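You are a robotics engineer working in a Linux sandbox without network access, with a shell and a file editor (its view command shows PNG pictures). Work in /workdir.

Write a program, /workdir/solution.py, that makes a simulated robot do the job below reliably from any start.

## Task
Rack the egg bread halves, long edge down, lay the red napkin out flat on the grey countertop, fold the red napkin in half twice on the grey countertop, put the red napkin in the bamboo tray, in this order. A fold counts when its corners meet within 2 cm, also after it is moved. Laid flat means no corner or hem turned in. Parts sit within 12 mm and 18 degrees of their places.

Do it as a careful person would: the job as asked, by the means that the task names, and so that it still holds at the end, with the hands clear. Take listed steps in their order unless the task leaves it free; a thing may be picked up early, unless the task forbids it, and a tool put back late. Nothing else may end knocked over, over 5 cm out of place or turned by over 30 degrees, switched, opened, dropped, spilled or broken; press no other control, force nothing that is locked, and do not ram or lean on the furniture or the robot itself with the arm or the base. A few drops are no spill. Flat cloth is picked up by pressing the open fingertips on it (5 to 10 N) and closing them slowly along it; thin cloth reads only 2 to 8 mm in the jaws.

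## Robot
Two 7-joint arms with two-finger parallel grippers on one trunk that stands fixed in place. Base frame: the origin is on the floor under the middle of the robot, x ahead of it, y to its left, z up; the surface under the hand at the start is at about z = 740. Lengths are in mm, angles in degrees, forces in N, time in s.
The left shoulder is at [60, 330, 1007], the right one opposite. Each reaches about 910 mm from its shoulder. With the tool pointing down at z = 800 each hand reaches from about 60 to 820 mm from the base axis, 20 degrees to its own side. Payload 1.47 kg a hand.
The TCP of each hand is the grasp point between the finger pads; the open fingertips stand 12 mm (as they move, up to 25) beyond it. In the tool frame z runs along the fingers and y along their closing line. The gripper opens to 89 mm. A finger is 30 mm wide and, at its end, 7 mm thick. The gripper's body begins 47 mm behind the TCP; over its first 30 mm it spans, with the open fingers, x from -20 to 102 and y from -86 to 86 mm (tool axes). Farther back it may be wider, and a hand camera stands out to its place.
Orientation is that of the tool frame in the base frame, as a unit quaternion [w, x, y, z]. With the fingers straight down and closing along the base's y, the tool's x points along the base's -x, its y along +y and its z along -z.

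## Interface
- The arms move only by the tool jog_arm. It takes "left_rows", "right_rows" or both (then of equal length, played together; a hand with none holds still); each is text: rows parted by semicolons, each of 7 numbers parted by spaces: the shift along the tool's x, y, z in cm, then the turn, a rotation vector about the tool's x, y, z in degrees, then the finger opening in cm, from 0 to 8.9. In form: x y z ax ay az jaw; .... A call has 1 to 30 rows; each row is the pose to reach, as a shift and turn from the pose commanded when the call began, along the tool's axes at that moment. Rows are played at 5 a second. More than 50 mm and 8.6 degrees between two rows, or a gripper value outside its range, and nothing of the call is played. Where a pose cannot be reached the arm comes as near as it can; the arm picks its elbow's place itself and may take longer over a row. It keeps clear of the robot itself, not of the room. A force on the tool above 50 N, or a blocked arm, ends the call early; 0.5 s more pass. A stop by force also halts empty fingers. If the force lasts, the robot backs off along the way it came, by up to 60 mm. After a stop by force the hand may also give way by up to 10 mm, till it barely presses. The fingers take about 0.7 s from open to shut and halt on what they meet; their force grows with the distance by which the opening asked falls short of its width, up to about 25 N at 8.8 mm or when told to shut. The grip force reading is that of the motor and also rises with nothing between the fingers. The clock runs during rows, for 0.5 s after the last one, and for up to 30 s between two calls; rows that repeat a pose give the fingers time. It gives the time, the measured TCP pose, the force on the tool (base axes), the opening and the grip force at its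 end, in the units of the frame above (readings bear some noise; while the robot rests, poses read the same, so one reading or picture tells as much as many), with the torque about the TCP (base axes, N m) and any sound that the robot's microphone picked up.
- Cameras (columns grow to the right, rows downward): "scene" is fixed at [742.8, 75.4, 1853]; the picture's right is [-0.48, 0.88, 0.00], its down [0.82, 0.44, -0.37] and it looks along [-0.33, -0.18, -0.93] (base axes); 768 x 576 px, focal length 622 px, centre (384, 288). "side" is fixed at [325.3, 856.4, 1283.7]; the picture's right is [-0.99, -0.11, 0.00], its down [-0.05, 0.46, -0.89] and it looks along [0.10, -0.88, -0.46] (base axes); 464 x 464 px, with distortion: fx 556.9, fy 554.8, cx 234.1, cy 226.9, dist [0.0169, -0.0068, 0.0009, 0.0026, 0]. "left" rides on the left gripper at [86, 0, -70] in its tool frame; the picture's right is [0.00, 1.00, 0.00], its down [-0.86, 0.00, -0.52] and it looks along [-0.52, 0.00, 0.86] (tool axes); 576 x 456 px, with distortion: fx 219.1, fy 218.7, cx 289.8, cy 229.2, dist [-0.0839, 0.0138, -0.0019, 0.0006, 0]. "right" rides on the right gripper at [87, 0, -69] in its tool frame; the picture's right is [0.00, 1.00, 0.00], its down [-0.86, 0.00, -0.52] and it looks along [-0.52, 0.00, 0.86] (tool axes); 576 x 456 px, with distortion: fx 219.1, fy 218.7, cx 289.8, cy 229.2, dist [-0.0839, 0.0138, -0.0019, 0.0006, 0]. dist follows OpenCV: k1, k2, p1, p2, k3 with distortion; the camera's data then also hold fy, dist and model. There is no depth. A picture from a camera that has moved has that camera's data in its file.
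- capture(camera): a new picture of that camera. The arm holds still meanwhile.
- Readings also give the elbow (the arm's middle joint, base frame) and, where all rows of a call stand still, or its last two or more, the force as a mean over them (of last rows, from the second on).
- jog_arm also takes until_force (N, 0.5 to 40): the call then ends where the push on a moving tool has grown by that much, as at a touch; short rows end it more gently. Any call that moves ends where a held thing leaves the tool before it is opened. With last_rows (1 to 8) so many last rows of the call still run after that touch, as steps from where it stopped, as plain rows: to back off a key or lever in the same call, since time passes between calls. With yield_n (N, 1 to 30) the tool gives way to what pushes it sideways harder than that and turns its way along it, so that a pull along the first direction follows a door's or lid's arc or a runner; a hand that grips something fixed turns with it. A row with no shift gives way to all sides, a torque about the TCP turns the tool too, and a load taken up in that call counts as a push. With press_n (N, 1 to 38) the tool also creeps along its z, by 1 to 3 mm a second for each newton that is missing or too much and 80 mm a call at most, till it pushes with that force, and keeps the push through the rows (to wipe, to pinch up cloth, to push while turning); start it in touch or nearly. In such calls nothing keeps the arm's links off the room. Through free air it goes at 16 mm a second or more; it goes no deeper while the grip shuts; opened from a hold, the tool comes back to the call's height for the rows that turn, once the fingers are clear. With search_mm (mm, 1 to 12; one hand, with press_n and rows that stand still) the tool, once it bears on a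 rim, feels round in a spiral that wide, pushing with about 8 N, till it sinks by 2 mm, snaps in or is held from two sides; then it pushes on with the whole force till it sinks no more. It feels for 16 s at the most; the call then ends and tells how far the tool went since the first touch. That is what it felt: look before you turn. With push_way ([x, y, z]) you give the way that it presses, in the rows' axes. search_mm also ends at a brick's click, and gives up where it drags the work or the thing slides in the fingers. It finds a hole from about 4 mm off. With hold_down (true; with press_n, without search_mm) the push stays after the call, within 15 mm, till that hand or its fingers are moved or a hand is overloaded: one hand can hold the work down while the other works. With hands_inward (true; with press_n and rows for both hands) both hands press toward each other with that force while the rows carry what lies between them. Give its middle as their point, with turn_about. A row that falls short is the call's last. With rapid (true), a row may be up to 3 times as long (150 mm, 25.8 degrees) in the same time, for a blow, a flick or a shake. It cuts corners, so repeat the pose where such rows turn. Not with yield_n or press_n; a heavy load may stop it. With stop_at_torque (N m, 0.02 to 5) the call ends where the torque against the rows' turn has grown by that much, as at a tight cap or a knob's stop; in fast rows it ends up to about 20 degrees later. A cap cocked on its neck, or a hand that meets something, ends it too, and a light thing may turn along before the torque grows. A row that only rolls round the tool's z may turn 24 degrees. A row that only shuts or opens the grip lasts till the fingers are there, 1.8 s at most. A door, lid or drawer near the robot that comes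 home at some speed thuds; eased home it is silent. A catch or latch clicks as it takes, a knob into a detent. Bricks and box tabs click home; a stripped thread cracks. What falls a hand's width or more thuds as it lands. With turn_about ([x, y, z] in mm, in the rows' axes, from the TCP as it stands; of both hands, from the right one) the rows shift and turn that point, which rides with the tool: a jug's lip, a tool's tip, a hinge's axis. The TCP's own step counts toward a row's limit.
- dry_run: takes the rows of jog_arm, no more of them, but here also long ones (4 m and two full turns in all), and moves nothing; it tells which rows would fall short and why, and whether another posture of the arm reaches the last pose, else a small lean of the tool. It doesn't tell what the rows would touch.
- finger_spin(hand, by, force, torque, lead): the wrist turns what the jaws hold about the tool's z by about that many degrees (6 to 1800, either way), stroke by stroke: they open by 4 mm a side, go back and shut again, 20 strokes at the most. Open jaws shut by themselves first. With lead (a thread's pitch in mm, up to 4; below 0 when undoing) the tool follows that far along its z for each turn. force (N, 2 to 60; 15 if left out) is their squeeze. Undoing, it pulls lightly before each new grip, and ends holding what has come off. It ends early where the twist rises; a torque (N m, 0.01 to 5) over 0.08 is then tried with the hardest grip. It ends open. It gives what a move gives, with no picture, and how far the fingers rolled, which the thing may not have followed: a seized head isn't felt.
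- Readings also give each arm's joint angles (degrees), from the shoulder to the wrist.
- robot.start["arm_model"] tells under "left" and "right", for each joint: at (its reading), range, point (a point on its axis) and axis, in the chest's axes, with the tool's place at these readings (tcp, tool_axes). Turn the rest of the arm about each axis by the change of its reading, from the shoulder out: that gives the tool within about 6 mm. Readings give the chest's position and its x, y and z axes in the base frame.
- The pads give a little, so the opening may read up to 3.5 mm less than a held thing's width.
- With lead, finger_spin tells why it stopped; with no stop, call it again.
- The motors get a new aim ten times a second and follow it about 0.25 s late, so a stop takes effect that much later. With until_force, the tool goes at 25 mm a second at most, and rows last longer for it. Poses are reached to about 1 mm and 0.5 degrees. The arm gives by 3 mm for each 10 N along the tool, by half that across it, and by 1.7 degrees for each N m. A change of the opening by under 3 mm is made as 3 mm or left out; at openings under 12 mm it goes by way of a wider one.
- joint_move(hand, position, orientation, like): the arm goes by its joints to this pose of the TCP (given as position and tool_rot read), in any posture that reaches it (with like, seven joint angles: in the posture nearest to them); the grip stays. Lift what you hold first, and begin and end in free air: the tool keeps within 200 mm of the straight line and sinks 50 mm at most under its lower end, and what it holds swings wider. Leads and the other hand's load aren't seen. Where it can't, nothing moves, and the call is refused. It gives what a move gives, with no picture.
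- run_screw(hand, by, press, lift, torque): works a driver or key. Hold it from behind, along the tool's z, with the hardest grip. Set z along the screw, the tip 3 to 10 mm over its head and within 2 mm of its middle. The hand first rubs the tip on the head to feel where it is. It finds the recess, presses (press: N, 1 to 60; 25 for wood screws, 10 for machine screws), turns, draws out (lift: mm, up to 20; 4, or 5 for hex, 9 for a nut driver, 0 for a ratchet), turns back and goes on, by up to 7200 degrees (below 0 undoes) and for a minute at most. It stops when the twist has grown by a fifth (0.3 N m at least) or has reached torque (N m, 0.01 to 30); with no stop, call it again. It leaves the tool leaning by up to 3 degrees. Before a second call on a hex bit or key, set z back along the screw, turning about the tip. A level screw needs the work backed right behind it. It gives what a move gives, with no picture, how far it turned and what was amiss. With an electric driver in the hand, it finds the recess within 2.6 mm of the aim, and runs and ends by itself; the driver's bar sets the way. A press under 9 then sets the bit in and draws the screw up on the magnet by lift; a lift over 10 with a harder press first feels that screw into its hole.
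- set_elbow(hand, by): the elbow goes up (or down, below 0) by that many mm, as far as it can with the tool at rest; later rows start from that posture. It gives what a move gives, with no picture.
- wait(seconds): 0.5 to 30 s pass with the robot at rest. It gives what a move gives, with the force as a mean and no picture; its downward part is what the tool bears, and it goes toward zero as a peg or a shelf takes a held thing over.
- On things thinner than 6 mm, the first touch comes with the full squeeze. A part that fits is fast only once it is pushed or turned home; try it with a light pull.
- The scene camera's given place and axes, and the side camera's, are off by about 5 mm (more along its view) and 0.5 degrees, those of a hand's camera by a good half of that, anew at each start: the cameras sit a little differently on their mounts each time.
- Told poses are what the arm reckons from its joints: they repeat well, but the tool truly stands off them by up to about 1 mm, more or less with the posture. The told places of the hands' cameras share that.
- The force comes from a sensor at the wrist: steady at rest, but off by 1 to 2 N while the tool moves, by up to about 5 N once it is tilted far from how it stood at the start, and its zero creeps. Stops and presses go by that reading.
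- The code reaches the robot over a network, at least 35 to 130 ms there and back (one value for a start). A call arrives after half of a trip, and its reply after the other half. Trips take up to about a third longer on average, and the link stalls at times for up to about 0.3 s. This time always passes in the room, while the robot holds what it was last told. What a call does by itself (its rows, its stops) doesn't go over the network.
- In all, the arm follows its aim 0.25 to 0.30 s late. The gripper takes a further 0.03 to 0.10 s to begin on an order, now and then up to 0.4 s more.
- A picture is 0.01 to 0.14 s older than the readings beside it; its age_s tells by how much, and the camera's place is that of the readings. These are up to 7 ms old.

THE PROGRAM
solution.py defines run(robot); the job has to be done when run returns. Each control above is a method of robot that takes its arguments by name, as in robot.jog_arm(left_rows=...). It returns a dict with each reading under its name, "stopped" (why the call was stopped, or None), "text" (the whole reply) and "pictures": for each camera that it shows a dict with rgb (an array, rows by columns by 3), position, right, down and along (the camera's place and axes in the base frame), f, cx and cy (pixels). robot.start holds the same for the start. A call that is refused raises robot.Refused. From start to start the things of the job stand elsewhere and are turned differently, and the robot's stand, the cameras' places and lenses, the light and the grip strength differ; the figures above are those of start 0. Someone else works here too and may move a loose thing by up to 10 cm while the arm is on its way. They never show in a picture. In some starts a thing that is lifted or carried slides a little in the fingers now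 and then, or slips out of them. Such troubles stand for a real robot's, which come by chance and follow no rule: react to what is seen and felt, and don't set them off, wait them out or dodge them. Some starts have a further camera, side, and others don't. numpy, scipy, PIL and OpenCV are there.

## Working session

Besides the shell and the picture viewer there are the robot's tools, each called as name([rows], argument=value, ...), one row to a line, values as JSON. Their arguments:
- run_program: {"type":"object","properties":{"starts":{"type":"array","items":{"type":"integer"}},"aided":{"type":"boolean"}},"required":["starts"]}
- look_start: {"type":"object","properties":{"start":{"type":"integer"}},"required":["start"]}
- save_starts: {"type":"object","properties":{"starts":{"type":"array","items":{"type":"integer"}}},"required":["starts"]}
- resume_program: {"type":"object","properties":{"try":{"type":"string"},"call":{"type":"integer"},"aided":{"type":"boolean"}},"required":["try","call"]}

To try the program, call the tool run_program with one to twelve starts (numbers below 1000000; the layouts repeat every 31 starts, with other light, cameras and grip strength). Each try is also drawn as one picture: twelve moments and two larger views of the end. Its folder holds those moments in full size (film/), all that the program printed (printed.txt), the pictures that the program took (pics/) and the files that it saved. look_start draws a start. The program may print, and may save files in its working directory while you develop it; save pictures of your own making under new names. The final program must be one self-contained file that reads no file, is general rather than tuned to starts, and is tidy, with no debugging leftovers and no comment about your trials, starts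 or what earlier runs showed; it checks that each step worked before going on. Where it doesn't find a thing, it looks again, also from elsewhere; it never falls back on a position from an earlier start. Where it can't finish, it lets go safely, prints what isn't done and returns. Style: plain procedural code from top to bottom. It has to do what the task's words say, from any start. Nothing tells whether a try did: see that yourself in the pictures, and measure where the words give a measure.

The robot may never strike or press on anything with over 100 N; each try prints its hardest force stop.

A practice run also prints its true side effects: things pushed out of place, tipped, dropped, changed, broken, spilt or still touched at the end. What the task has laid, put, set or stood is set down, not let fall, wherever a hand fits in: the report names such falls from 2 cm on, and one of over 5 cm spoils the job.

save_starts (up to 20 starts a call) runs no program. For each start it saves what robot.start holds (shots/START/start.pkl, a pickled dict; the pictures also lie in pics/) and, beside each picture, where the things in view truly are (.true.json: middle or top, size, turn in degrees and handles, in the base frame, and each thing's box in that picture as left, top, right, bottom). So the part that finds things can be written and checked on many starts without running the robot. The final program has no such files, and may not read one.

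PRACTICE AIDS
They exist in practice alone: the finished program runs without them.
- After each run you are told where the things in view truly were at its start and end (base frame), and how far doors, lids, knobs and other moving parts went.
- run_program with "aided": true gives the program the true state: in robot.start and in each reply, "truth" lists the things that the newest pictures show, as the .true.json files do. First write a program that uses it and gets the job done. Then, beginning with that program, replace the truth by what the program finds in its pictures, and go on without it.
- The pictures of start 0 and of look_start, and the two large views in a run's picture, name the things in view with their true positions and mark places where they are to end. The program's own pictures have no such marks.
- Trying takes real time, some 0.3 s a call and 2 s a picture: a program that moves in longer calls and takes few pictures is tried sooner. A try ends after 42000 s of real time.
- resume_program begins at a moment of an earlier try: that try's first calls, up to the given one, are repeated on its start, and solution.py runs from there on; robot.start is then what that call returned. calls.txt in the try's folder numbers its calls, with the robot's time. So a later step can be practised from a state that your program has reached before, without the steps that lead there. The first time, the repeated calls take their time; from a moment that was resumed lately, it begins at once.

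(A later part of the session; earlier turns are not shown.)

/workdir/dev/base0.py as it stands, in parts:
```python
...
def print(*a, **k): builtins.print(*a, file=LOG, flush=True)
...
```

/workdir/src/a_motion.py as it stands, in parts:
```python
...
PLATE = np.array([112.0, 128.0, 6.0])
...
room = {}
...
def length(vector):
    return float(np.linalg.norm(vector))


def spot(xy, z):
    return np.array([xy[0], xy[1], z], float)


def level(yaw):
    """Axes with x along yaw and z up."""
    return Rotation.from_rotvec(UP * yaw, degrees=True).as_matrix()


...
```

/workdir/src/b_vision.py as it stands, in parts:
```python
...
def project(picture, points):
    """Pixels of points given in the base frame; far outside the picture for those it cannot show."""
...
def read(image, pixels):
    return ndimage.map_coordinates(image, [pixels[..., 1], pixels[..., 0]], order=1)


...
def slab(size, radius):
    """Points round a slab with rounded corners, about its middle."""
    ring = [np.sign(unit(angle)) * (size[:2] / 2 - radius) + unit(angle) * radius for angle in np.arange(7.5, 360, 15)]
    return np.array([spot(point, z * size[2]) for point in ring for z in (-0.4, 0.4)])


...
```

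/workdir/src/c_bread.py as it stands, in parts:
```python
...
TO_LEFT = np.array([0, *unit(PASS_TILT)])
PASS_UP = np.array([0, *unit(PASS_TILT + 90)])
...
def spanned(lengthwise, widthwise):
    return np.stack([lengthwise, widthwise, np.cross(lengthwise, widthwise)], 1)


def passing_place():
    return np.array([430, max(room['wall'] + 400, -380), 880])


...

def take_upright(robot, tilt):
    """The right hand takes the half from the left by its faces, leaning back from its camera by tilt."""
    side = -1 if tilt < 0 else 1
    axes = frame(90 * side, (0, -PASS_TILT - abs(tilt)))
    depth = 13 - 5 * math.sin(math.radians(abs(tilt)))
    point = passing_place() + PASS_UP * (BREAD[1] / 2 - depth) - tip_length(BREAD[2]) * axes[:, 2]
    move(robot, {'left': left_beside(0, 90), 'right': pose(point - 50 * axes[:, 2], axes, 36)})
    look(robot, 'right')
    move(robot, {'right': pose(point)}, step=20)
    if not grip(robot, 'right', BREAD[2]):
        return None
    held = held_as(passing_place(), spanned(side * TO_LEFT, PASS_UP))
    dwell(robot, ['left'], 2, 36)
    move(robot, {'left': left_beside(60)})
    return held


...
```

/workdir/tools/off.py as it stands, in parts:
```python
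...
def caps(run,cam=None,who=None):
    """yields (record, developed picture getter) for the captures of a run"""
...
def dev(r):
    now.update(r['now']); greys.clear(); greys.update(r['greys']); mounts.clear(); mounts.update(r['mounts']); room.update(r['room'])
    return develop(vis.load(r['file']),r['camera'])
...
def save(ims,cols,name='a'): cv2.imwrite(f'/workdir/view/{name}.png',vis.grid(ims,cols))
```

run_program(starts=[1,6,7,10,15,18,19,20,25,27,29,30], aided=true)

```text
start 1: the program ran to its end; ended at 232 s after 173 calls; force stops 0; side effects: none; picture: runs/025_start1/film.png
truly, at the start (base frame, mm): toast rack middle [621.0, -436.0, 761.0], turned 73.0 degrees; egg bread half middle [324.0, -228.0, 748.0], turned 98.0 degrees; egg bread half middle [421.0, -214.0, 748.0], turned -92.0 degrees; egg bread half middle [563.0, -163.0, 748.0], turned -90.0 degrees; egg bread half middle [652.0, -291.0, 748.0], turned -59.0 degrees; red napkin middle [562.0, 29.0, 755.0], its own corners [[536.0, -14.0, 741.0], [471.0, -16.0, 756.0], [493.0, 132.0, 741.0], [649.0, 20.0, 741.0]], 32% lying open; grey countertop top [598.0, 203.0, 740.0], turned 90.0 degrees; napkin tray top [400.0, -410.0, 745.0], turned -90.0 degrees; bamboo tray middle [400.0, -410.0, 755.0], turned -90.0 degrees
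truly, at the end (base frame, mm): toast rack middle [621.0, -436.0, 761.0], turned 73.0 degrees; egg bread half middle [581.0, -433.0, 772.0], turned 72.0 degrees; egg bread half middle [607.0, -435.0, 772.0], turned -107.0 degrees; egg bread half middle [656.0, -377.0, 776.0], turned -121.0 degrees; egg bread half middle [652.0, -291.0, 748.0], turned -58.0 degrees; red napkin middle [562.0, 29.0, 755.0], its own corners [[536.0, -14.0, 741.0], [471.0, -16.0, 756.0], [493.0, 132.0, 741.0], [649.0, 20.0, 741.0]], 32% lying open; grey countertop top [598.0, 203.0, 740.0], turned 90.0 degrees; napkin tray top [400.0, -410.0, 745.0], turned -90.0 degrees; bamboo tray middle [400.0, -410.0, 755.0], turned -90.0 degrees
  in 0 shift 3.7 slid 5.0 short 2 tilt 0 0
  seen [-12.     0.37] true ([-9, 0, 1], 90, 'rack', [3, 0], -1)
  in 1 shift 1.9 slid 0.0 short 8 tilt 0 0
  seen [3.  0.4] true ([-6, 0, 0], 90, 'rack', [-8, 1], 0)
  lost 2 False 17.1 36.5 None
  lost 2 False 16.8 36.5 None
  lost 2 False 15.1 36.5 None
  lost 1 True 64.4 36.5 None
  lost 1 True 64.4 36.5 None
  lost 1 True 64.4 36.5 None
  lost 1 True 64.4 36.5 None
  lost 1 True 64.4 36.5 None
  lost 1 True 64.4 36.5 None
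  lost 1 True 64.4 36.5 None
  lost 1 True 64.4 36.5 None
  lost 1 True 64.4 36.5 None
  lost 1 True 64.4 36.5 None
  lost 1 True 64.4 36.5 None
  lost 1 True 64.4 36.5 None
  lost 1 True 64.4 36.5 None
EXC Trouble('not every bread half is in the rack') [('run', 807), ('main', 817), ('rack_breads', 757)]

start 6: the program ran to its end; ended at 199 s after 125 calls; force stops 0; side effects: none; picture: runs/025_start6/film.png
truly, at the start (base frame, mm): toast rack middle [694.0, -312.0, 761.0], turned 120.0 degrees; egg bread half middle [295.0, -9.0, 748.0], turned 20.0 degrees; egg bread half middle [312.0, -163.0, 748.0], turned -110.0 degrees; egg bread half middle [406.0, -141.0, 748.0], turned 106.0 degrees; egg bread half middle [604.0, -139.0, 748.0], turned -81.0 degrees; red napkin middle [477.0, 77.0, 753.0], its own corners [[436.0, 42.0, 741.0], [382.0, 112.0, 741.0], [465.0, 225.0, 741.0], [607.0, -10.0, 741.0]], 38% lying open; grey countertop top [548.0, 253.0, 740.0], turned 90.0 degrees; napkin tray top [329.0, -362.0, 745.0], turned -88.0 degrees; bamboo tray middle [329.0, -362.0, 755.0], turned -88.0 degrees
truly, at the end (base frame, mm): toast rack middle [694.0, -312.0, 761.0], turned 119.0 degrees; egg bread half middle [450.0, -179.0, 748.0], turned -64.0 degrees; egg bread half middle [661.0, -330.0, 771.0], turned 121.0 degrees; egg bread half middle [680.0, -310.0, 772.0], turned -62.0 degrees; egg bread half middle [498.0, -172.0, 757.0], turned 119.0 degrees; red napkin middle [477.0, 77.0, 753.0], its own corners [[436.0, 42.0, 741.0], [382.0, 112.0, 741.0], [465.0, 225.0, 741.0], [607.0, -10.0, 741.0]], 38% lying open; grey countertop top [548.0, 253.0, 740.0], turned 90.0 degrees; napkin tray top [329.0, -362.0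, 745.0], turned -88.0 degrees
  in 0 shift 1.9 slid -6.0 short 1 tilt 0 0
  seen [-12.     0.26] true ([0, -1, 0], 90, 'rack', [8, -2], 0)
  in 1 shift 3.2 slid -1.0 short 5 tilt 0 0
  seen [-6.    0.32] true ([9, -2, 1], 90, 'rack', [9, -2], 0)
  lost 2 True 13.2 16.8 None
  lost 2 False 13.2 36.4 None
  lost 1 True 63.6 36.4 None
  lost 1 True 63.6 36.4 None
  lost 1 True 65.2 36.4 None
EXC Refused('it found no way there; nothing moved') [('repose', 212), ('f', 779), ('call', 67), ('_answer', 53)]

start 7: the program ran to its end; ended at 103 s after 61 calls; force stops 0; side effects: toast half1 is still touched; picture: runs/025_start7/film.png
truly, at the start (base frame, mm): toast rack middle [823.0, -426.0, 761.0], turned 41.0 degrees; egg bread half middle [359.0, -239.0, 748.0], turned -83.0 degrees; egg bread half middle [472.0, -265.0, 748.0], turned -86.0 degrees; egg bread half middle [754.0, -176.0, 748.0], turned 57.0 degrees; egg bread half middle [576.0, -264.0, 748.0], turned -101.0 degrees; red napkin middle [531.0, -44.0, 757.0], its own corners [[488.0, -86.0, 741.0], [437.0, 0.0, 755.0], [553.0, 21.0, 741.0], [614.0, -151.0, 741.0]], 33% lying open; grey countertop top [648.0, 153.0, 740.0], turned 90.0 degrees; napkin tray top [458.0, -453.0, 745.0], turned -90.0 degrees; bamboo tray middle [458.0, -453.0, 755.0], turned -90.0 degrees
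truly, at the end (base frame, mm): toast rack middle [823.0, -427.0, 761.0], turned 41.0 degrees; egg bread half middle [792.0, -401.0, 771.0], turned -138.0 degrees; egg bread half middle [431.0, -171.0, 875.0], turned -90.0 degrees; egg bread half middle [754.0, -176.0, 748.0], turned 57.0 degrees; egg bread half middle [576.0, -264.0, 748.0], turned -101.0 degrees; red napkin middle [531.0, -44.0, 757.0], its own corners [[488.0, -86.0, 741.0], [437.0, 0.0, 755.0], [553.0, 21.0, 741.0], [614.0, -151.0, 741.0]], 33% lying open; grey countertop top [648.0, 153.0, 740.0], turned 90.0 degrees; napkin tray top [458.0, -453.0, 745.0], turned -90.0 degrees; bamboo tray middle [458.0, -453.0, 755.0], turned -90.0 degrees
  in 0 shift 12.0 slid 3.0 short 1 tilt 12 0
  seen [1.   0.42] true ([-6, 1, 0], 90, 'rack', [-6, 1], 1)
  lost 2 False 16.8 36.4 None
EXC Refused('it found no way there; nothing moved') [('repose', 212), ('f', 779), ('call', 67), ('_answer', 53)]

start 10: the program ran to its end; ended at 335 s after 185 calls; force stops 0; side effects: toast half3 is still touched; picture: runs/025_start10/film.png
truly, at the start (base frame, mm): toast rack middle [804.0, -589.0, 761.0], turned 140.0 degrees; egg bread half middle [385.0, -418.0, 748.0], turned 98.0 degrees; egg bread half middle [464.0, -395.0, 748.0], turned -88.0 degrees; egg bread half middle [544.0, -447.0, 748.0], turned -75.0 degrees; egg bread half middle [775.0, -396.0, 748.0], turned 89.0 degrees; red napkin middle [585.0, -252.0, 754.0], its own corners [[555.0, -289.0, 741.0], [491.0, -232.0, 744.0], [554.0, -147.0, 741.0], [716.0, -321.0, 741.0]], 36% lying open; grey countertop top [648.0, -47.0, 740.0], turned 90.0 degrees; napkin tray top [450.0, -660.0, 745.0], turned -90.0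 degrees; bamboo tray middle [450.0, -660.0, 755.0], turned -90.0 degrees
truly, at the end (base frame, mm): toast rack middle [800.0, -590.0, 761.0], turned 143.0 degrees; egg bread half middle [779.0, -622.0, 771.0], turned 145.0 degrees; egg bread half middle [790.0, -598.0, 771.0], turned -36.0 degrees; egg bread half middle [801.0, -575.0, 772.0], turned -33.0 degrees; egg bread half middle [338.0, 480.0, 925.0], turned -4.0 degrees; red napkin middle [585.0, -252.0, 754.0], its own corners [[555.0, -289.0, 741.0], [491.0, -232.0, 744.0], [554.0, -147.0, 741.0], [716.0, -321.0, 741.0]], 36% lying open; grey countertop top [648.0, -47.0, 740.0], turned 90.0 degrees; napkin tray top [450.0, -660.0, 745.0], turned -90.0 degrees; bamboo tray middle [450.0, -660.0, 755.0], turned -90.0 degrees
  in 0 shift 1.7 slid -4.0 short 0 tilt 16 0
  seen [-10.     0.33] true ([-2, -2, 0], 90, 'rack', [8, -2], 0)
  in 1 shift 3.9 slid 0.0 short 2 tilt 16 0
  seen [-3.   0.3] true ([3, -1, 0], 90, 'rack', [7, 0], 1)
  in 2 shift 0.8 slid -1.0 short 2 tilt 20 0
  seen [1.   0.19] true ([7, 0, 1], 90, 'rack', [5, -2], 1)
  lost 2 False 17.2 36.3 None
  in 3 shift 11.4 slid -3.0 short 32 tilt 22 0
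  in 3 shift 5.9 slid -3.0 short 32 tilt 22 0
  in 3 shift 9.6 slid -3.0 short 29 tilt 22 0
  in 3 shift 8.1 slid -3.0 short 32 tilt 22 0
  in 3 shift 4.7 slid -3.0 short 32 tilt 22 0
  in 3 shift 1.4 slid -4.0 short 31 tilt 22 0
  in 3 shift 3.8 slid -3.0 short 32 tilt 22 0
  in 3 shift 4.5 slid -3.0 short 31 tilt 22 0
  lost 2 False 16.7 36.3 stopped in row 6 (right hand): the force on the tool changed by as much as was asked; the commanded pose now lies on the row's line, as far along as the tool got
  lost 2 False 16.7 36.3 None
EXC Trouble('not every bread half is in the rack') [('run', 807), ('main', 817), ('rack_breads', 757)]

start 15: the program ran to its end; ended at 363 s after 235 calls; force stops 0; side effects: pressed on wallx- with the arm or base; picture: runs/025_start15/film.png
truly, at the start (base frame, mm): toast rack middle [563.0, -347.0, 761.0], turned 134.0 degrees; egg bread half middle [286.0, -10.0, 748.0], turned -124.0 degrees; egg bread half middle [347.0, -178.0, 748.0], turned -108.0 degrees; egg bread half middle [449.0, -172.0, 748.0], turned -98.0 degrees; egg bread half middle [575.0, -142.0, 748.0], turned 153.0 degrees; red napkin middle [455.0, 64.0, 756.0], its own corners [[423.0, 23.0, 740.0], [369.0, 86.0, 741.0], [438.0, 157.0, 741.0], [567.0, -30.0, 743.0]], 35% lying open; grey countertop top [548.0, 253.0, 740.0], turned 90.0 degrees; napkin tray top [350.0, -360.0, 745.0], turned -90.0 degrees; bamboo tray middle [350.0, -360.0, 755.0], turned -90.0 degrees
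truly, at the end (base frame, mm): toast rack middle [563.0, -347.0, 761.0], turned 134.0 degrees; egg bread half middle [561.0, -363.0, 772.0], turned -45.0 degrees; egg bread half middle [541.0, -383.0, 772.0], turned -47.0 degrees; egg bread half middle [457.0, -136.0, 748.0], turned -137.0 degrees; egg bread half middle [469.0, -117.0, 765.0], turned 62.0 degrees; red napkin middle [455.0, 64.0, 756.0], its own corners [[423.0, 23.0, 740.0], [369.0, 86.0, 741.0], [438.0, 157.0, 741.0], [567.0, -30.0, 743.0]], 35% lying open; grey countertop top [548.0, 253.0, 740.0], turned 90.0 degrees; napkin tray top [350.0, -360.0, 745.0], turned -90.0 degrees; bamboo tray middle [350.0, -360.0, 755.0], turned -90.0 degrees
  in 0 shift 5.3 slid 6.0 short 2 tilt 0 0
  seen [-13.    0.5] true ([-11, 0, 1], 90, 'rack', [4, 1], 0)
  in 1 shift 11.8 slid 11.0 short 9 tilt 0 0
  seen [-2.    0.44] true ([-10, 0, 1], 90, 'rack', [-7, 0], 1)
  lost 2 False 17.1 36.3 None
  lost 2 False 16.8 35.1 None
  lost 2 False 12.3 35.7 None
  lost 1 True 64.5 35.7 None
  lost 1 True 63.6 35.7 None
  lost 1 True 63.9 35.7 None
  lost 1 True 63.9 35.7 None
  lost 1 True 63.9 35.7 None
  lost 1 True 63.6 35.7 None
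  lost 1 True 63.6 35.7 None
  lost 1 True 64.5 35.7 None
  lost 1 True 63.9 35.7 None
  lost 1 True 63.9 35.7 None
  lost 1 True 64.5 35.7 None
  lost 1 True 63.6 35.7 None
EXC Trouble('not every bread half is in the rack') [('run', 807), ('main', 817), ('rack_breads', 757)]

start 18: the program ran to its end; ended at 323 s after 200 calls; force stops 0; side effects: none; picture: runs/025_start18/film.png
truly, at the start (base frame, mm): toast rack middle [774.0, -316.0, 761.0], turned -95.0 degrees; egg bread half middle [304.0, -139.0, 748.0], turned -82.0 degrees; egg bread half middle [382.0, -172.0, 748.0], turned -96.0 degrees; egg bread half middle [501.0, -163.0, 748.0], turned 123.0 degrees; egg bread half middle [595.0, -198.0, 748.0], turned 90.0 degrees; red napkin middle [551.0, -5.0, 754.0], its own corners [[514.0, -48.0, 741.0], [452.0, 9.0, 743.0], [554.0, 118.0, 741.0], [669.0, -70.0, 741.0]], 34% lying open; grey countertop top [598.0, 203.0, 740.0], turned 90.0 degrees; napkin tray top [404.0, -402.0, 745.0], turned -83.0 degrees; bamboo tray middle [404.0, -402.0, 755.0], turned -83.0 degrees
truly, at the end (base frame, mm): toast rack middle [772.0, -316.0, 761.0], turned -95.0 degrees; egg bread half middle [731.0, -318.0, 771.0], turned -95.0 degrees; egg bread half middle [761.0, -320.0, 771.0], turned -94.0 degrees; egg bread half middle [785.0, -323.0, 771.0], turned -95.0 degrees; egg bread half middle [811.0, -326.0, 772.0], turned 85.0 degrees; red napkin middle [551.0, -5.0, 753.0], its own corners [[514.0, -44.0, 741.0], [452.0, 10.0, 741.0], [554.0, 118.0, 741.0], [669.0, -70.0, 741.0]], 35% lying open; grey countertop top [598.0, 203.0, 740.0], turned 90.0 degrees; napkin tray top [404.0, -402.0, 745.0], turned -83.0 degrees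; bamboo tray middle [404.0, -402.0, 755.0], turned -83.0 degrees
  in 0 shift 3.7 slid 0.0 short 0 tilt 0 0
  seen [1.   0.28] true ([-7, 2, 0], 90, 'rack', [-5, 1], 0)
  in 1 shift 1.1 slid 5.0 short 4 tilt 0 0
  seen [1.   0.32] true ([-6, 1, 0], 90, 'rack', [-5, 2], 0)
  lost 2 True 12.4 17.2 None
  in 2 shift 3.9 slid 1.0 short 31 tilt 0 4
  in 2 shift 2.6 slid 6.0 short 3 tilt 0 3
  seen [2.   0.34] true ([-6, -1, 0], 90, 'rack', [-5, 3], -1)
  lost 1 False 50.0 36.3 None
  lost 1 False 49.6 35.9 None
  lost 2 False 17.2 35.9 None
  in 3 shift 0.0 slid 5.0 short 12 tilt 0 9
  seen [2.  0.2] true ([-7, -1, 1], 90, 'rack', [-5, 3], -1)

start 19: the program ran to its end; ended at 411 s after 253 calls; force stops 0; side effects: pressed on wallx- with the arm or base; picture: runs/025_start19/film.png
truly, at the start (base frame, mm): toast rack middle [599.0, -431.0, 761.0], turned -153.0 degrees; egg bread half middle [251.0, -266.0, 748.0], turned 107.0 degrees; egg bread half middle [349.0, -204.0, 748.0], turned -108.0 degrees; egg bread half middle [433.0, -234.0, 748.0], turned -92.0 degrees; egg bread half middle [557.0, -280.0, 748.0], turned -107.0 degrees; red napkin middle [489.0, -30.0, 753.0], its own corners [[460.0, -64.0, 741.0], [394.0, -49.0, 766.0], [416.0, 84.0, 741.0], [589.0, -28.0, 741.0]], 34% lying open; grey countertop top [548.0, 153.0, 740.0], turned 90.0 degrees; napkin tray top [353.0, -460.0, 745.0], turned -88.0 degrees; bamboo tray middle [353.0, -460.0, 755.0], turned -88.0 degrees
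truly, at the end (base frame, mm): toast rack middle [599.0, -431.0, 761.0], turned -153.0 degrees; egg bread half middle [570.0, -402.0, 772.0], turned 26.0 degrees; egg bread half middle [593.0, -418.0, 771.0], turned -153.0 degrees; egg bread half middle [453.0, -124.0, 765.0], turned 50.0 degrees; egg bread half middle [447.0, -171.0, 748.0], turned -101.0 degrees; red napkin middle [489.0, -28.0, 749.0], its own corners [[459.0, -60.0, 741.0], [390.0, -42.0, 760.0], [414.0, 90.0, 741.0], [591.0, -31.0, 741.0]], 37% lying open; grey countertop top [548.0, 153.0, 740.0], turned 90.0 degrees; napkin tray top [353.0, -460.0, 745.0], turned -88.0 degrees; bamboo tray middle [353.0, -460.0, 755.0], turned -88.0 degrees
  in 0 shift 11.7 slid 7.0 short 4 tilt 0 0
  seen [-16.     0.46] true ([-13, 2, 1], 90, 'rack', [2, 2], -1)
  in 1 shift 3.2 slid -2.0 short 4 tilt 0 0
  seen [4.   0.36] true ([1, 1, 0], 90, 'rack', [-9, 2], 0)
  in 2 shift 7.8 slid -1.0 short 40 tilt 0 0
  lost 2 False 17.1 36.4 None
  in 2 shift 7.0 slid -1.0 short 39 tilt 0 0
  lost 2 False 17.1 36.4 None
  lost 2 False 17.1 36.4 None
  lost 1 False 49.3 35.3 None
  lost 1 False 49.3 35.7 None
  lost 1 False 50.4 36.4 None
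  lost 1 True 63.7 36.4 None
  lost 1 True 64.0 36.4 None
  lost 1 True 64.0 36.4 None
  lost 1 True 65.1 36.4 None
  lost 1 True 65.1 36.4 None
  lost 1 True 65.1 36.4 None
  lost 1 True 65.1 36.4 None
  lost 1 True 63.3 36.4 None
  lost 1 True 63.3 36.4 None
  lost 1 True 65.5 36.4 None
EXC Trouble('not every bread half is in the rack') [('run', 807), ('main', 817), ('rack_breads', 757)]

start 20: the program ran to its end; ended at 156 s after 97 calls; force stops 0; side effects: toast half2 is still touched; picture: runs/025_start20/film.png
truly, at the start (base frame, mm): toast rack middle [785.0, -358.0, 761.0], turned 85.0 degrees; egg bread half middle [404.0, -177.0, 748.0], turned 154.0 degrees; egg bread half middle [662.0, -407.0, 748.0], turned -94.0 degrees; egg bread half middle [720.0, -227.0, 748.0], turned -69.0 degrees; egg bread half middle [583.0, -195.0, 748.0], turned 95.0 degrees; red napkin middle [584.0, 16.0, 758.0], its own corners [[530.0, -11.0, 741.0], [502.0, 70.0, 743.0], [597.0, 100.0, 757.0], [670.0, -79.0, 741.0]], 24% lying open; grey countertop top [698.0, 203.0, 740.0], turned 90.0 degrees; napkin tray top [500.0, -410.0, 745.0], turned -90.0 degrees; bamboo tray middle [500.0, -410.0, 755.0], turned -90.0 degrees
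truly, at the end (base frame, mm): toast rack middle [788.0, -358.0, 761.0], turned 86.0 degrees; egg bread half middle [749.0, -368.0, 772.0], turned -93.0 degrees; egg bread half middle [802.0, -368.0, 772.0], turned -93.0 degrees; egg bread half middle [430.0, -128.0, 878.0], turned 90.0 degrees; egg bread half middle [777.0, -367.0, 772.0], turned 86.0 degrees; red napkin middle [584.0, 16.0, 758.0], its own corners [[530.0, -11.0, 741.0], [502.0, 70.0, 743.0], [597.0, 100.0, 757.0], [670.0, -79.0, 741.0]], 24% lying open; grey countertop top [698.0, 203.0, 740.0], turned 90.0 degrees; napkin tray top [500.0, -410.0, 745.0], turned -90.0 degrees; bamboo tray middle [500.0, -410.0, 755.0], turned -90.0 degrees
  in 0 shift 0.8 slid -1.0 short 2 tilt 0 0
  seen [-4.   0.6] true ([-12, -2, 1], 90, 'rack', [-8, -2], 1)
  in 1 shift 1.2 slid 4.0 short 6 tilt 0 2
  seen [1.   0.42] true ([-9, -2, 1], 90, 'rack', [-9, -2], 2)
  in 2 shift 1.5 slid -4.0 short 8 tilt 0 7
  seen [-1.   0.2] true ([-9, -2, 1], 90, 'rack', [-9, 0], 0)
EXC Trouble('the rack is out of reach') [('run', 807), ('main', 817), ('rack_breads', 743), ('way_into', 684)]

start 25: the program ran to its end; ended at 220 s after 113 calls; force stops 0; side effects: none; picture: runs/025_start25/film.png
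truly, at the start (base frame, mm): toast rack middle [585.0, -844.0, 761.0], turned 97.0 degrees; egg bread half middle [271.0, -542.0, 748.0], turned -81.0 degrees; egg bread half middle [351.0, -627.0, 748.0], turned -88.0 degrees; egg bread half middle [762.0, -501.0, 748.0], turned -46.0 degrees; egg bread half middle [536.0, -639.0, 748.0], turned 30.0 degrees; red napkin middle [470.0, -406.0, 757.0], its own corners [[414.0, -424.0, 741.0], [382.0, -362.0, 757.0], [480.0, -279.0, 741.0], [555.0, -511.0, 741.0]], 34% lying open; grey countertop top [548.0, -248.0, 740.0], turned 90.0 degrees; napkin tray top [328.0, -866.0, 745.0], turned -91.0 degrees; bamboo tray middle [328.0, -866.0, 755.0], turned -91.0 degrees
truly, at the end (base frame, mm): toast rack middle [585.0, -844.0, 761.0], turned 97.0 degrees; egg bread half middle [625.0, -844.0, 771.0], turned -83.0 degrees; egg bread half middle [596.0, -849.0, 771.0], turned -83.0 degrees; egg bread half middle [545.0, -854.0, 771.0], turned -84.0 degrees; egg bread half middle [574.0, -851.0, 771.0], turned -82.0 degrees; red napkin middle [470.0, -406.0, 757.0], its own corners [[414.0, -424.0, 741.0], [382.0, -362.0, 757.0], [480.0, -279.0, 741.0], [555.0, -511.0, 741.0]], 34% lying open; grey countertop top [548.0, -248.0, 740.0], turned 90.0 degrees; napkin tray top [328.0, -866.0, 745.0], turned -91.0 degrees; bamboo tray middle [328.0, -866.0, 755.0], turned -91.0 degrees
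  in 0 shift 5.7 slid 3.0 short 0 tilt -16 0
  seen [-6.    0.33] true ([5, 1, 0], 90, 'rack', [6, -1], 0)
  in 1 shift 1.6 slid 9.0 short 2 tilt -12 0
  seen [-4.    0.34] true ([6, -1, 0], 90, 'rack', [6, -1], -1)
  in 2 shift 6.3 slid 6.0 short 2 tilt -6 0
  seen [24.    0.23] true ([6, 1, 0], 90, 'rack', [6, 4], 0)
  in 3 shift 5.1 slid 7.0 short 3 tilt -4 0
  seen [-3.    0.46] true ([5, -2, 0], 90, 'rack', [7, -1], -1)

start 27: the program ran to its end; ended at 206 s after 106 calls; force stops 0; side effects: toast half3 is still touched; picture: runs/025_start27/film.png
truly, at the start (base frame, mm): toast rack middle [844.0, -498.0, 761.0], turned 134.0 degrees; egg bread half middle [445.0, -182.0, 748.0], turned 87.0 degrees; egg bread half middle [498.0, -299.0, 748.0], turned -81.0 degrees; egg bread half middle [596.0, -243.0, 748.0], turned 173.0 degrees; egg bread half middle [756.0, -283.0, 748.0], turned -44.0 degrees; red napkin middle [619.0, -68.0, 755.0], its own corners [[583.0, -95.0, 741.0], [569.0, -81.0, 758.0], [579.0, 60.0, 741.0], [735.0, -115.0, 741.0]], 31% lying open; grey countertop top [698.0, 103.0, 740.0], turned 90.0 degrees; napkin tray top [516.0, -516.0, 745.0], turned -89.0 degrees; bamboo tray middle [516.0, -516.0, 755.0], turned -89.0 degrees
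truly, at the end (base frame, mm): toast rack middle [844.0, -498.0, 761.0], turned 134.0 degrees; egg bread half middle [824.0, -533.0, 772.0], turned -47.0 degrees; egg bread half middle [840.0, -510.0, 771.0], turned -45.0 degrees; egg bread half middle [857.0, -492.0, 771.0], turned 132.0 degrees; egg bread half middle [434.0, -235.0, 878.0], turned 90.0 degrees; red napkin middle [619.0, -68.0, 755.0], its own corners [[583.0, -95.0, 741.0], [569.0, -81.0, 758.0], [579.0, 60.0, 741.0], [735.0, -115.0, 741.0]], 31% lying open; grey countertop top [698.0, 103.0, 740.0], turned 90.0 degrees; napkin tray top [516.0, -516.0, 745.0], turned -89.0 degrees; bamboo tray middle [516.0, -516.0, 755.0], turned -89.0 degrees
  in 0 shift 6.8 slid 4.0 short 3 tilt -20 0
  seen [-7.    0.42] true ([-11, 0, 1], 90, 'rack', [-8, -1], 0)
  in 1 shift 2.1 slid -13.0 short 5 tilt -26 0
  seen [8.  0.3] true ([-6, -2, 0], 90, 'rack', [-9, -2], 0)
  in 2 shift 6.1 slid -1.0 short 4 tilt 32 0
  seen [-1.    0.13] true ([-5, -1, 0], 90, 'rack', [-4, -2], 1)
  lost 2 True 21.6 17.2 None
EXC Refused('it found no way there; nothing moved') [('repose', 212), ('f', 779), ('call', 67), ('_answer', 53)]

start 29: the program ran to its end; ended at 533 s after 440 calls; force stops 0; side effects: none; picture: runs/025_start29/film.png
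truly, at the start (base frame, mm): toast rack middle [740.0, -370.0, 761.0], turned -101.0 degrees; egg bread half middle [432.0, -150.0, 748.0], turned -111.0 degrees; egg bread half middle [524.0, -170.0, 748.0], turned -98.0 degrees; egg bread half middle [623.0, -180.0, 748.0], turned -78.0 degrees; egg bread half middle [868.0, -89.0, 748.0], turned -31.0 degrees; red napkin middle [600.0, 34.0, 756.0], its own corners [[563.0, 2.0, 740.0], [502.0, 58.0, 752.0], [596.0, 180.0, 741.0], [695.0, -21.0, 741.0]], 31% lying open; grey countertop top [698.0, 203.0, 740.0], turned 90.0 degrees; napkin tray top [501.0, -405.0, 745.0], turned -88.0 degrees; bamboo tray middle [501.0, -405.0, 755.0], turned -88.0 degrees
truly, at the end (base frame, mm): toast rack middle [740.0, -370.0, 761.0], turned -101.0 degrees; egg bread half middle [700.0, -361.0, 771.0], turned -101.0 degrees; egg bread half middle [725.0, -376.0, 772.0], turned -100.0 degrees; egg bread half middle [467.0, 147.0, 748.0], turned 114.0 degrees; egg bread half middle [868.0, -89.0, 748.0], turned -31.0 degrees; red napkin middle [600.0, 34.0, 756.0], its own corners [[563.0, 2.0, 740.0], [502.0, 58.0, 752.0], [596.0, 180.0, 741.0], [695.0, -21.0, 741.0]], 31% lying open; grey countertop top [698.0, 203.0, 740.0], turned 90.0 degrees; napkin tray top [501.0, -405.0, 745.0], turned -88.0 degrees; bamboo tray middle [501.0, -405.0, 755.0], turned -88.0 degrees
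  in 0 shift 4.4 slid -10.0 short 0 tilt 0 0
  seen [-7.    0.31] true ([1, 2, 0], 90, 'rack', [2, 2], 0)
  in 1 shift 0.4 slid -2.0 short 12 tilt 0 0
  seen [-1.    0.39] true ([-9, 1, 1], 90, 'rack', [-9, 2], 0)
  lost 2 False 17.2 36.4 None
  lost 2 False 16.8 36.4 None
  lost 2 False 16.8 36.4 None
  lost 1 True 39.6 36.4 None
  lost 1 False 49.2 36.8 None
  lost 1 False 49.2 35.6 None
  lost 1 True 39.6 35.6 None
  lost 2 False 17.2 36.4 None
  lost 2 False 16.8 36.4 None
  lost 2 False 17.2 36.4 None
  lost 1 True 62.8 36.4 None
  lost 1 True 62.8 38.0 None
  lost 1 True 62.8 38.0 None
  lost 1 True 62.8 38.0 None
  lost 1 True 62.8 38.0 None
  lost 1 True 62.8 38.0 None
  lost 1 True 62.8 38.0 None
  lost 1 True 62.8 38.0 None
EXC Trouble('not every bread half is in the rack') [('run', 807), ('main', 817), ('rack_breads', 757)]

start 30: the program ran to its end; ended at 303 s after 182 calls; force stops 0; side effects: toast half3 is still touched; picture: runs/025_start30/film.png
truly, at the start (base frame, mm): toast rack middle [656.0, -513.0, 761.0], turned -163.0 degrees; egg bread half middle [542.0, -268.0, 748.0], turned 69.0 degrees; egg bread half middle [379.0, -277.0, 748.0], turned -163.0 degrees; egg bread half middle [762.0, -348.0, 748.0], turned -113.0 degrees; egg bread half middle [771.0, -153.0, 748.0], turned -53.0 degrees; red napkin middle [567.0, 18.0, 755.0], its own corners [[544.0, -32.0, 741.0], [471.0, 5.0, 743.0], [544.0, 157.0, 741.0], [692.0, -24.0, 741.0]], 37% lying open; grey countertop top [648.0, 153.0, 740.0], turned 90.0 degrees; napkin tray top [438.0, -467.0, 745.0], turned -90.0 degrees; bamboo tray middle [438.0, -467.0, 755.0], turned -90.0 degrees
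truly, at the end (base frame, mm): toast rack middle [656.0, -513.0, 761.0], turned -163.0 degrees; egg bread half middle [645.0, -503.0, 772.0], turned 18.0 degrees; egg bread half middle [633.0, -477.0, 772.0], turned -162.0 degrees; egg bread half middle [432.0, -86.0, 748.0], turned -140.0 degrees; egg bread half middle [430.0, -199.0, 889.0], turned 90.0 degrees; red napkin middle [567.0, 18.0, 755.0], its own corners [[544.0, -32.0, 741.0], [471.0, 6.0, 743.0], [544.0, 157.0, 741.0], [692.0, -24.0, 741.0]], 37% lying open; grey countertop top [648.0, 153.0, 740.0], turned 90.0 degrees; napkin tray top [438.0, -467.0, 745.0], turned -90.0 degrees; bamboo tray middle [438.0, -467.0, 755.0], turned -90.0 degrees
  in 0 shift 0.5 slid -5.0 short 1 tilt 0 0
  seen [-3.    0.52] true ([-11, 1, 1], 90, 'rack', [-6, -1], 1)
  in 1 shift 0.8 slid 7.0 short 4 tilt 0 0
  seen [0.   0.36] true ([-8, 0, 1], 90, 'rack', [-7, 0], 1)
  lost 2 False 17.2 36.4 None
  lost 2 False 17.2 36.4 None
  lost 2 False 17.2 36.4 None
  lost 2 False 17.2 36.4 None
  lost 2 False 17.2 35.6 None
  lost 2 False 17.2 35.6 None
EXC Refused('it found no way there; nothing moved') [('repose', 212), ('f', 779), ('call', 67), ('_answer', 53)]
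```

```bash
cd /workdir; cat > /tmp/t1.py <<'E'
exec(open('/workdir/tools/off.py').read())
ims=[[],[]]
for run,who,k in (('025_start1','inspect_rack',0),('025_start1','stand_in',0),('025_start1','stand_in',1),('025_start1','stand_in',2),('025_start29','stand_in',2),('025_start10','stand_in',5)):
    r=caps(run,'right',who)[k]; p=dev(r); t=[t for t in r['truth'] if t['name']=='toast rack'][0]
    c=project(p,spot(t['centre'],746)); s=2.0; M=np.array([[s,0,160-c[0]*s],[0,s,180-c[1]*s]])
    W=lambda im: cv2.warpAffine(im,M,(320,360),flags=cv2.INTER_CUBIC)
    a=W(np.ascontiguousarray(p['rgb'][:,:,::-1])); b=W((np.dstack([1-p['seen'],p['wood']*.6,p['bread']])*255).astype(np.uint8))
    hull=cv2.convexHull(project(p,spot(t['centre'],743)+slab(PLATE,10)@level(t['yaw']).T))[:,0]*s+M[:,2]
    for u in hull: cv2.circle(a,tuple(u.round().astype(int).tolist()),1,(0,255,0),-1)
    cv2.polylines(b,[hull.round().astype(np.int32)],True,(255,255,255),1); ims[0].append(a); ims[1].append(b)
save(sum(ims,[]),6)
E
python3 /tmp/t1.py
```

```text
(no output)
```

View /workdir/view/a.png

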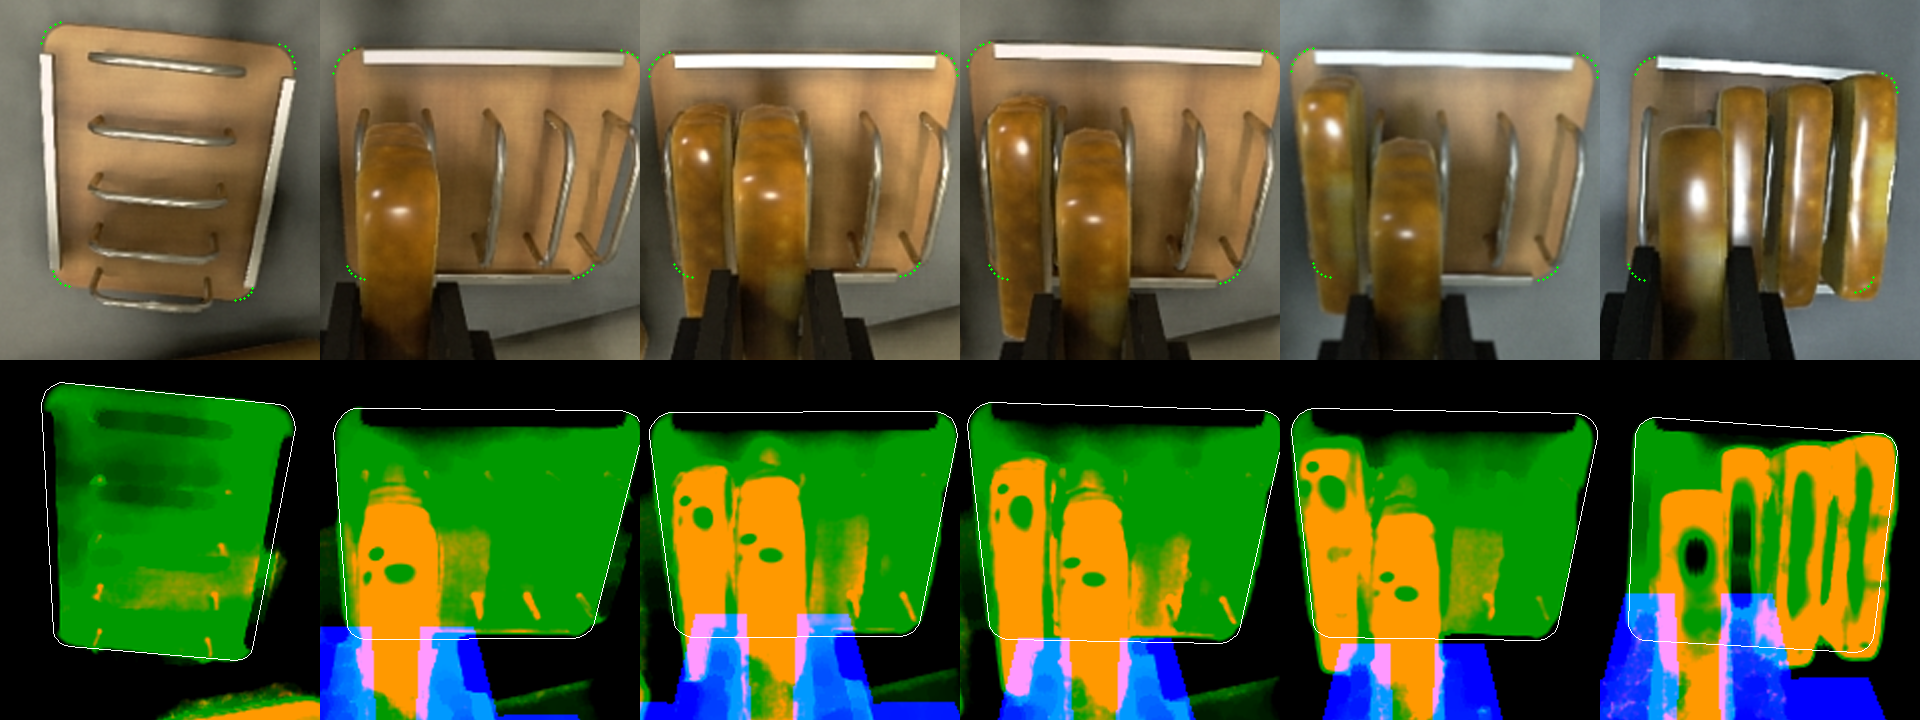

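```bash
cd /workdir; cat > /tmp/t1.py <<'E'
exec(open('/workdir/tools/off.py').read())
for n in (1,6,7,10,15,18,19,20,25,27,29,30):
    s=f'{n}:'
    for r in caps(f'025_start{n}','right'):
        if r['who']!='take_upright': continue
        room.update(r['room']); H=passing_place(); B=[t for t in r['truth'] if 'bread' in t['name']]
        if not B: s+=' none'; continue
        t=min(B,key=lambda t:length(t['centre']-H)); d=(t['centre']-H)@spanned(TO_LEFT,PASS_UP)
        s+=f" {d[0]:.0f},{d[1]:.0f},{d[2]:.0f}"
    print(s)
E
python3 /tmp/t1.py; grep -B14 -m1 "lost 2 True" runs/025_start6/log.txt | cut -c1-190;  grep -B7 -m1 "lost 1 False" runs/025_start18/log.txt | cut -c1-190; grep -B4 -m1 "lost 2 True" runs/025_start27/log.txt | cut -c1-190
```

```text
1: -0,-1,1 -0,-3,0 -2,0,-1 -2,-7,0 -2,-12,0
6: -2,-1,0 -1,-1,0 -1,-1,1 none
7: -1,-1,0 -1,-2,1
10: -0,-2,0 2,1,1 -1,1,1 -2,0,1 -2,0,1 -4,1,1
15: -0,-1,0 -4,-1,0 0,-0,1 -5,-6,-1 -3,-2,4
18: -0,-1,-1 -1,-1,-1 -7,-2,10 -1,0,0 -1,-1,0 -2,-1,-1
19: -0,-2,0 0,1,0 0,-1,0 1,-6,0 3,-5,0
20: -2,-0,1 -1,-1,1 -1,-1,1
25: -2,1,0 -1,-3,0 -0,-1,0 -1,-0,1
27: -2,-1,-1 -4,1,0 -1,1,-1 -1,-1,0
29: 0,-1,0 -1,-3,0 -2,0,1 -2,-2,0 -4,-2,1 0,-1,0 -1,-8,1 -1,-8,0
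30: -2,0,0 -2,-1,0 -0,0,0 -1,-2,0 -1,3,0 -5,-1,0 -6,5,0 -8,12,0
60 398s t=None pick_bread cap camera=right nap [[436,42,741],[382,112,741],[465,225,741],[607,-10,741]] 0.38
61 401s t=104.2 pick_bread jog  |r [290,-9,787] y20 l0,-0 F[0.2,0.1,0.0] j64.4/0.0 q7=32
62 406s t=106.0 pick_bread jog until_force=5 |r [290,-9,766] y20 l-0,-0 F[0.8,0.0,-0.1] j64.4/0.0 q7=30
63 413s t=107.8 grip jog  |r [290,-9,766] y20 l-0,-0 F[0.5,0.0,0.3] j49.2/11.5 q7=30
64 419s t=109.2 pick_bread jog  |r [290,-9,866] y20 l-0,-0 F[0.6,0.0,-0.4] j49.2/10.5 q7=36
65 433s t=112.5 pass_to_left jog  |l [430,24,940] y-0 l-0,60 F[-0.7,-0.1,-0.3] j36.4/0.1 q7=-39 |r [430,-95,891] y90 l-0,-31 F[0.7,-0.7,-0.1] j49.2/10.9 q7=-94
66 438s t=113.7 pass_to_left jog  |l [430,-38,905] y-0 l-0,60 F[-0.3,0.1,0.0] j36.4/0.0 q7=-44
67 446s t=115.7 grip jog  |l [430,-38,905] y-0 l-0,60 F[-0.6,-0.6,0.1] j17.2/10.5 q7=-44
68 450s t=116.9 pass_to_left jog  |r [430,-94,891] y90 l-0,-30 F[1.2,-0.7,0.1] j63.6/0.1 q7=-94
69 454s t=117.9 pass_to_left jog  |r [431,-104,908] y90 l-0,-30 F[1.4,-1.0,-0.2] j63.6/0.0 q7=-89 STOP stopped in row 2 (right hand): the arm was blocked (forearm on something outside); the 
70 460s t=119.3 take_upright jog  |l [430,-37,904] y19 l0,60 F[-0.6,0.0,-0.2] j17.2/10.6 q7=-24 |r [425,-102,911] y91 l1,-28 F[1.1,-0.8,0.1] j52.4/0.0 q7=-86 STOP stopped in row 5 (right han
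71 462s t=None take_upright cap camera=right nap [[436,42,741],[382,112,741],[465,225,741],[607,-10,741]] 0.38
72 466s t=120.3 take_upright jog  |r [430,-101,913] y91 l1,-29 F[-1.3,-1.7,0.8] j36.0/1.7 q7=-88
73 470s t=121.5 grip jog  |r [431,-101,913] y91 l0,-29 F[1.2,-1.2,0.6] j13.2/0.2 q7=-87
##   lost 2 True 13.2 16.8 None
119 730s t=190.1 grip jog  |r [525,-182,766] y87 l0,0 F[-0.2,0.3,0.2] j50.0/18.5 q7=-39
120 737s t=191.6 pick_bread jog  |r [525,-181,865] y87 l0,0 F[-0.5,0.0,-0.4] j50.0/18.8 q7=-47
121 746s t=193.8 pass_to_left jog  |l [429,19,965] y-0 l0,60 F[-0.8,-0.2,0.2] j36.3/0.1 q7=-34 |r [477,-159,879] y89 l0,-14 F[-0.3,0.0,-0.2] j50.0/18.4 q7=-60 STOP stopped in row 5 (right ha
122 754s t=195.5 pass_to_left jog  |l [430,-84,904] y-0 l-0,60 F[-0.7,-0.1,0.1] j36.3/0.2 q7=-42
123 759s t=196.7 grip jog  |l [430,-84,904] y-0 l-0,60 F[-0.9,0.0,0.2] j13.2/0.1 q7=-42
124 764s t=198.0 pass_to_left jog  |l [430,-84,904] y-0 l-0,60 F[-0.8,0.0,0.3] j35.9/0.1 q7=-42
125 769s t=199.1 pass_to_left jog  |l [430,-22,940] y0 l-0,60 F[-1.3,0.0,0.0] j36.3/0.1 q7=-38
##   lost 1 False 50.0 36.3 None
100 796s t=200.7 take_upright jog  |l [430,-192,904] y69 l0,60 F[-0.5,0.1,0.1] j17.2/13.3 q7=35 |r [427,-301,925] y91 l1,-56 F[0.1,-0.1,0.1] j37.7/0.0 q7=-114 STOP stopped in row 11 (right h
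101 798s t=None take_upright cap camera=right nap [[583,-95,741],[569,-81,758],[579,60,741],[735,-115,741]] 0.31
102 804s t=202.3 take_upright jog  |r [430,-266,903] y91 l1,-56 F[0.2,-0.3,0.2] j37.7/0.0 q7=-115
103 813s t=204.3 grip jog  |r [428,-266,903] y91 l1,-56 F[-2.9,-1.3,1.0] j21.6/27.5 q7=-116
##   lost 2 True 21.6 17.2 None
```

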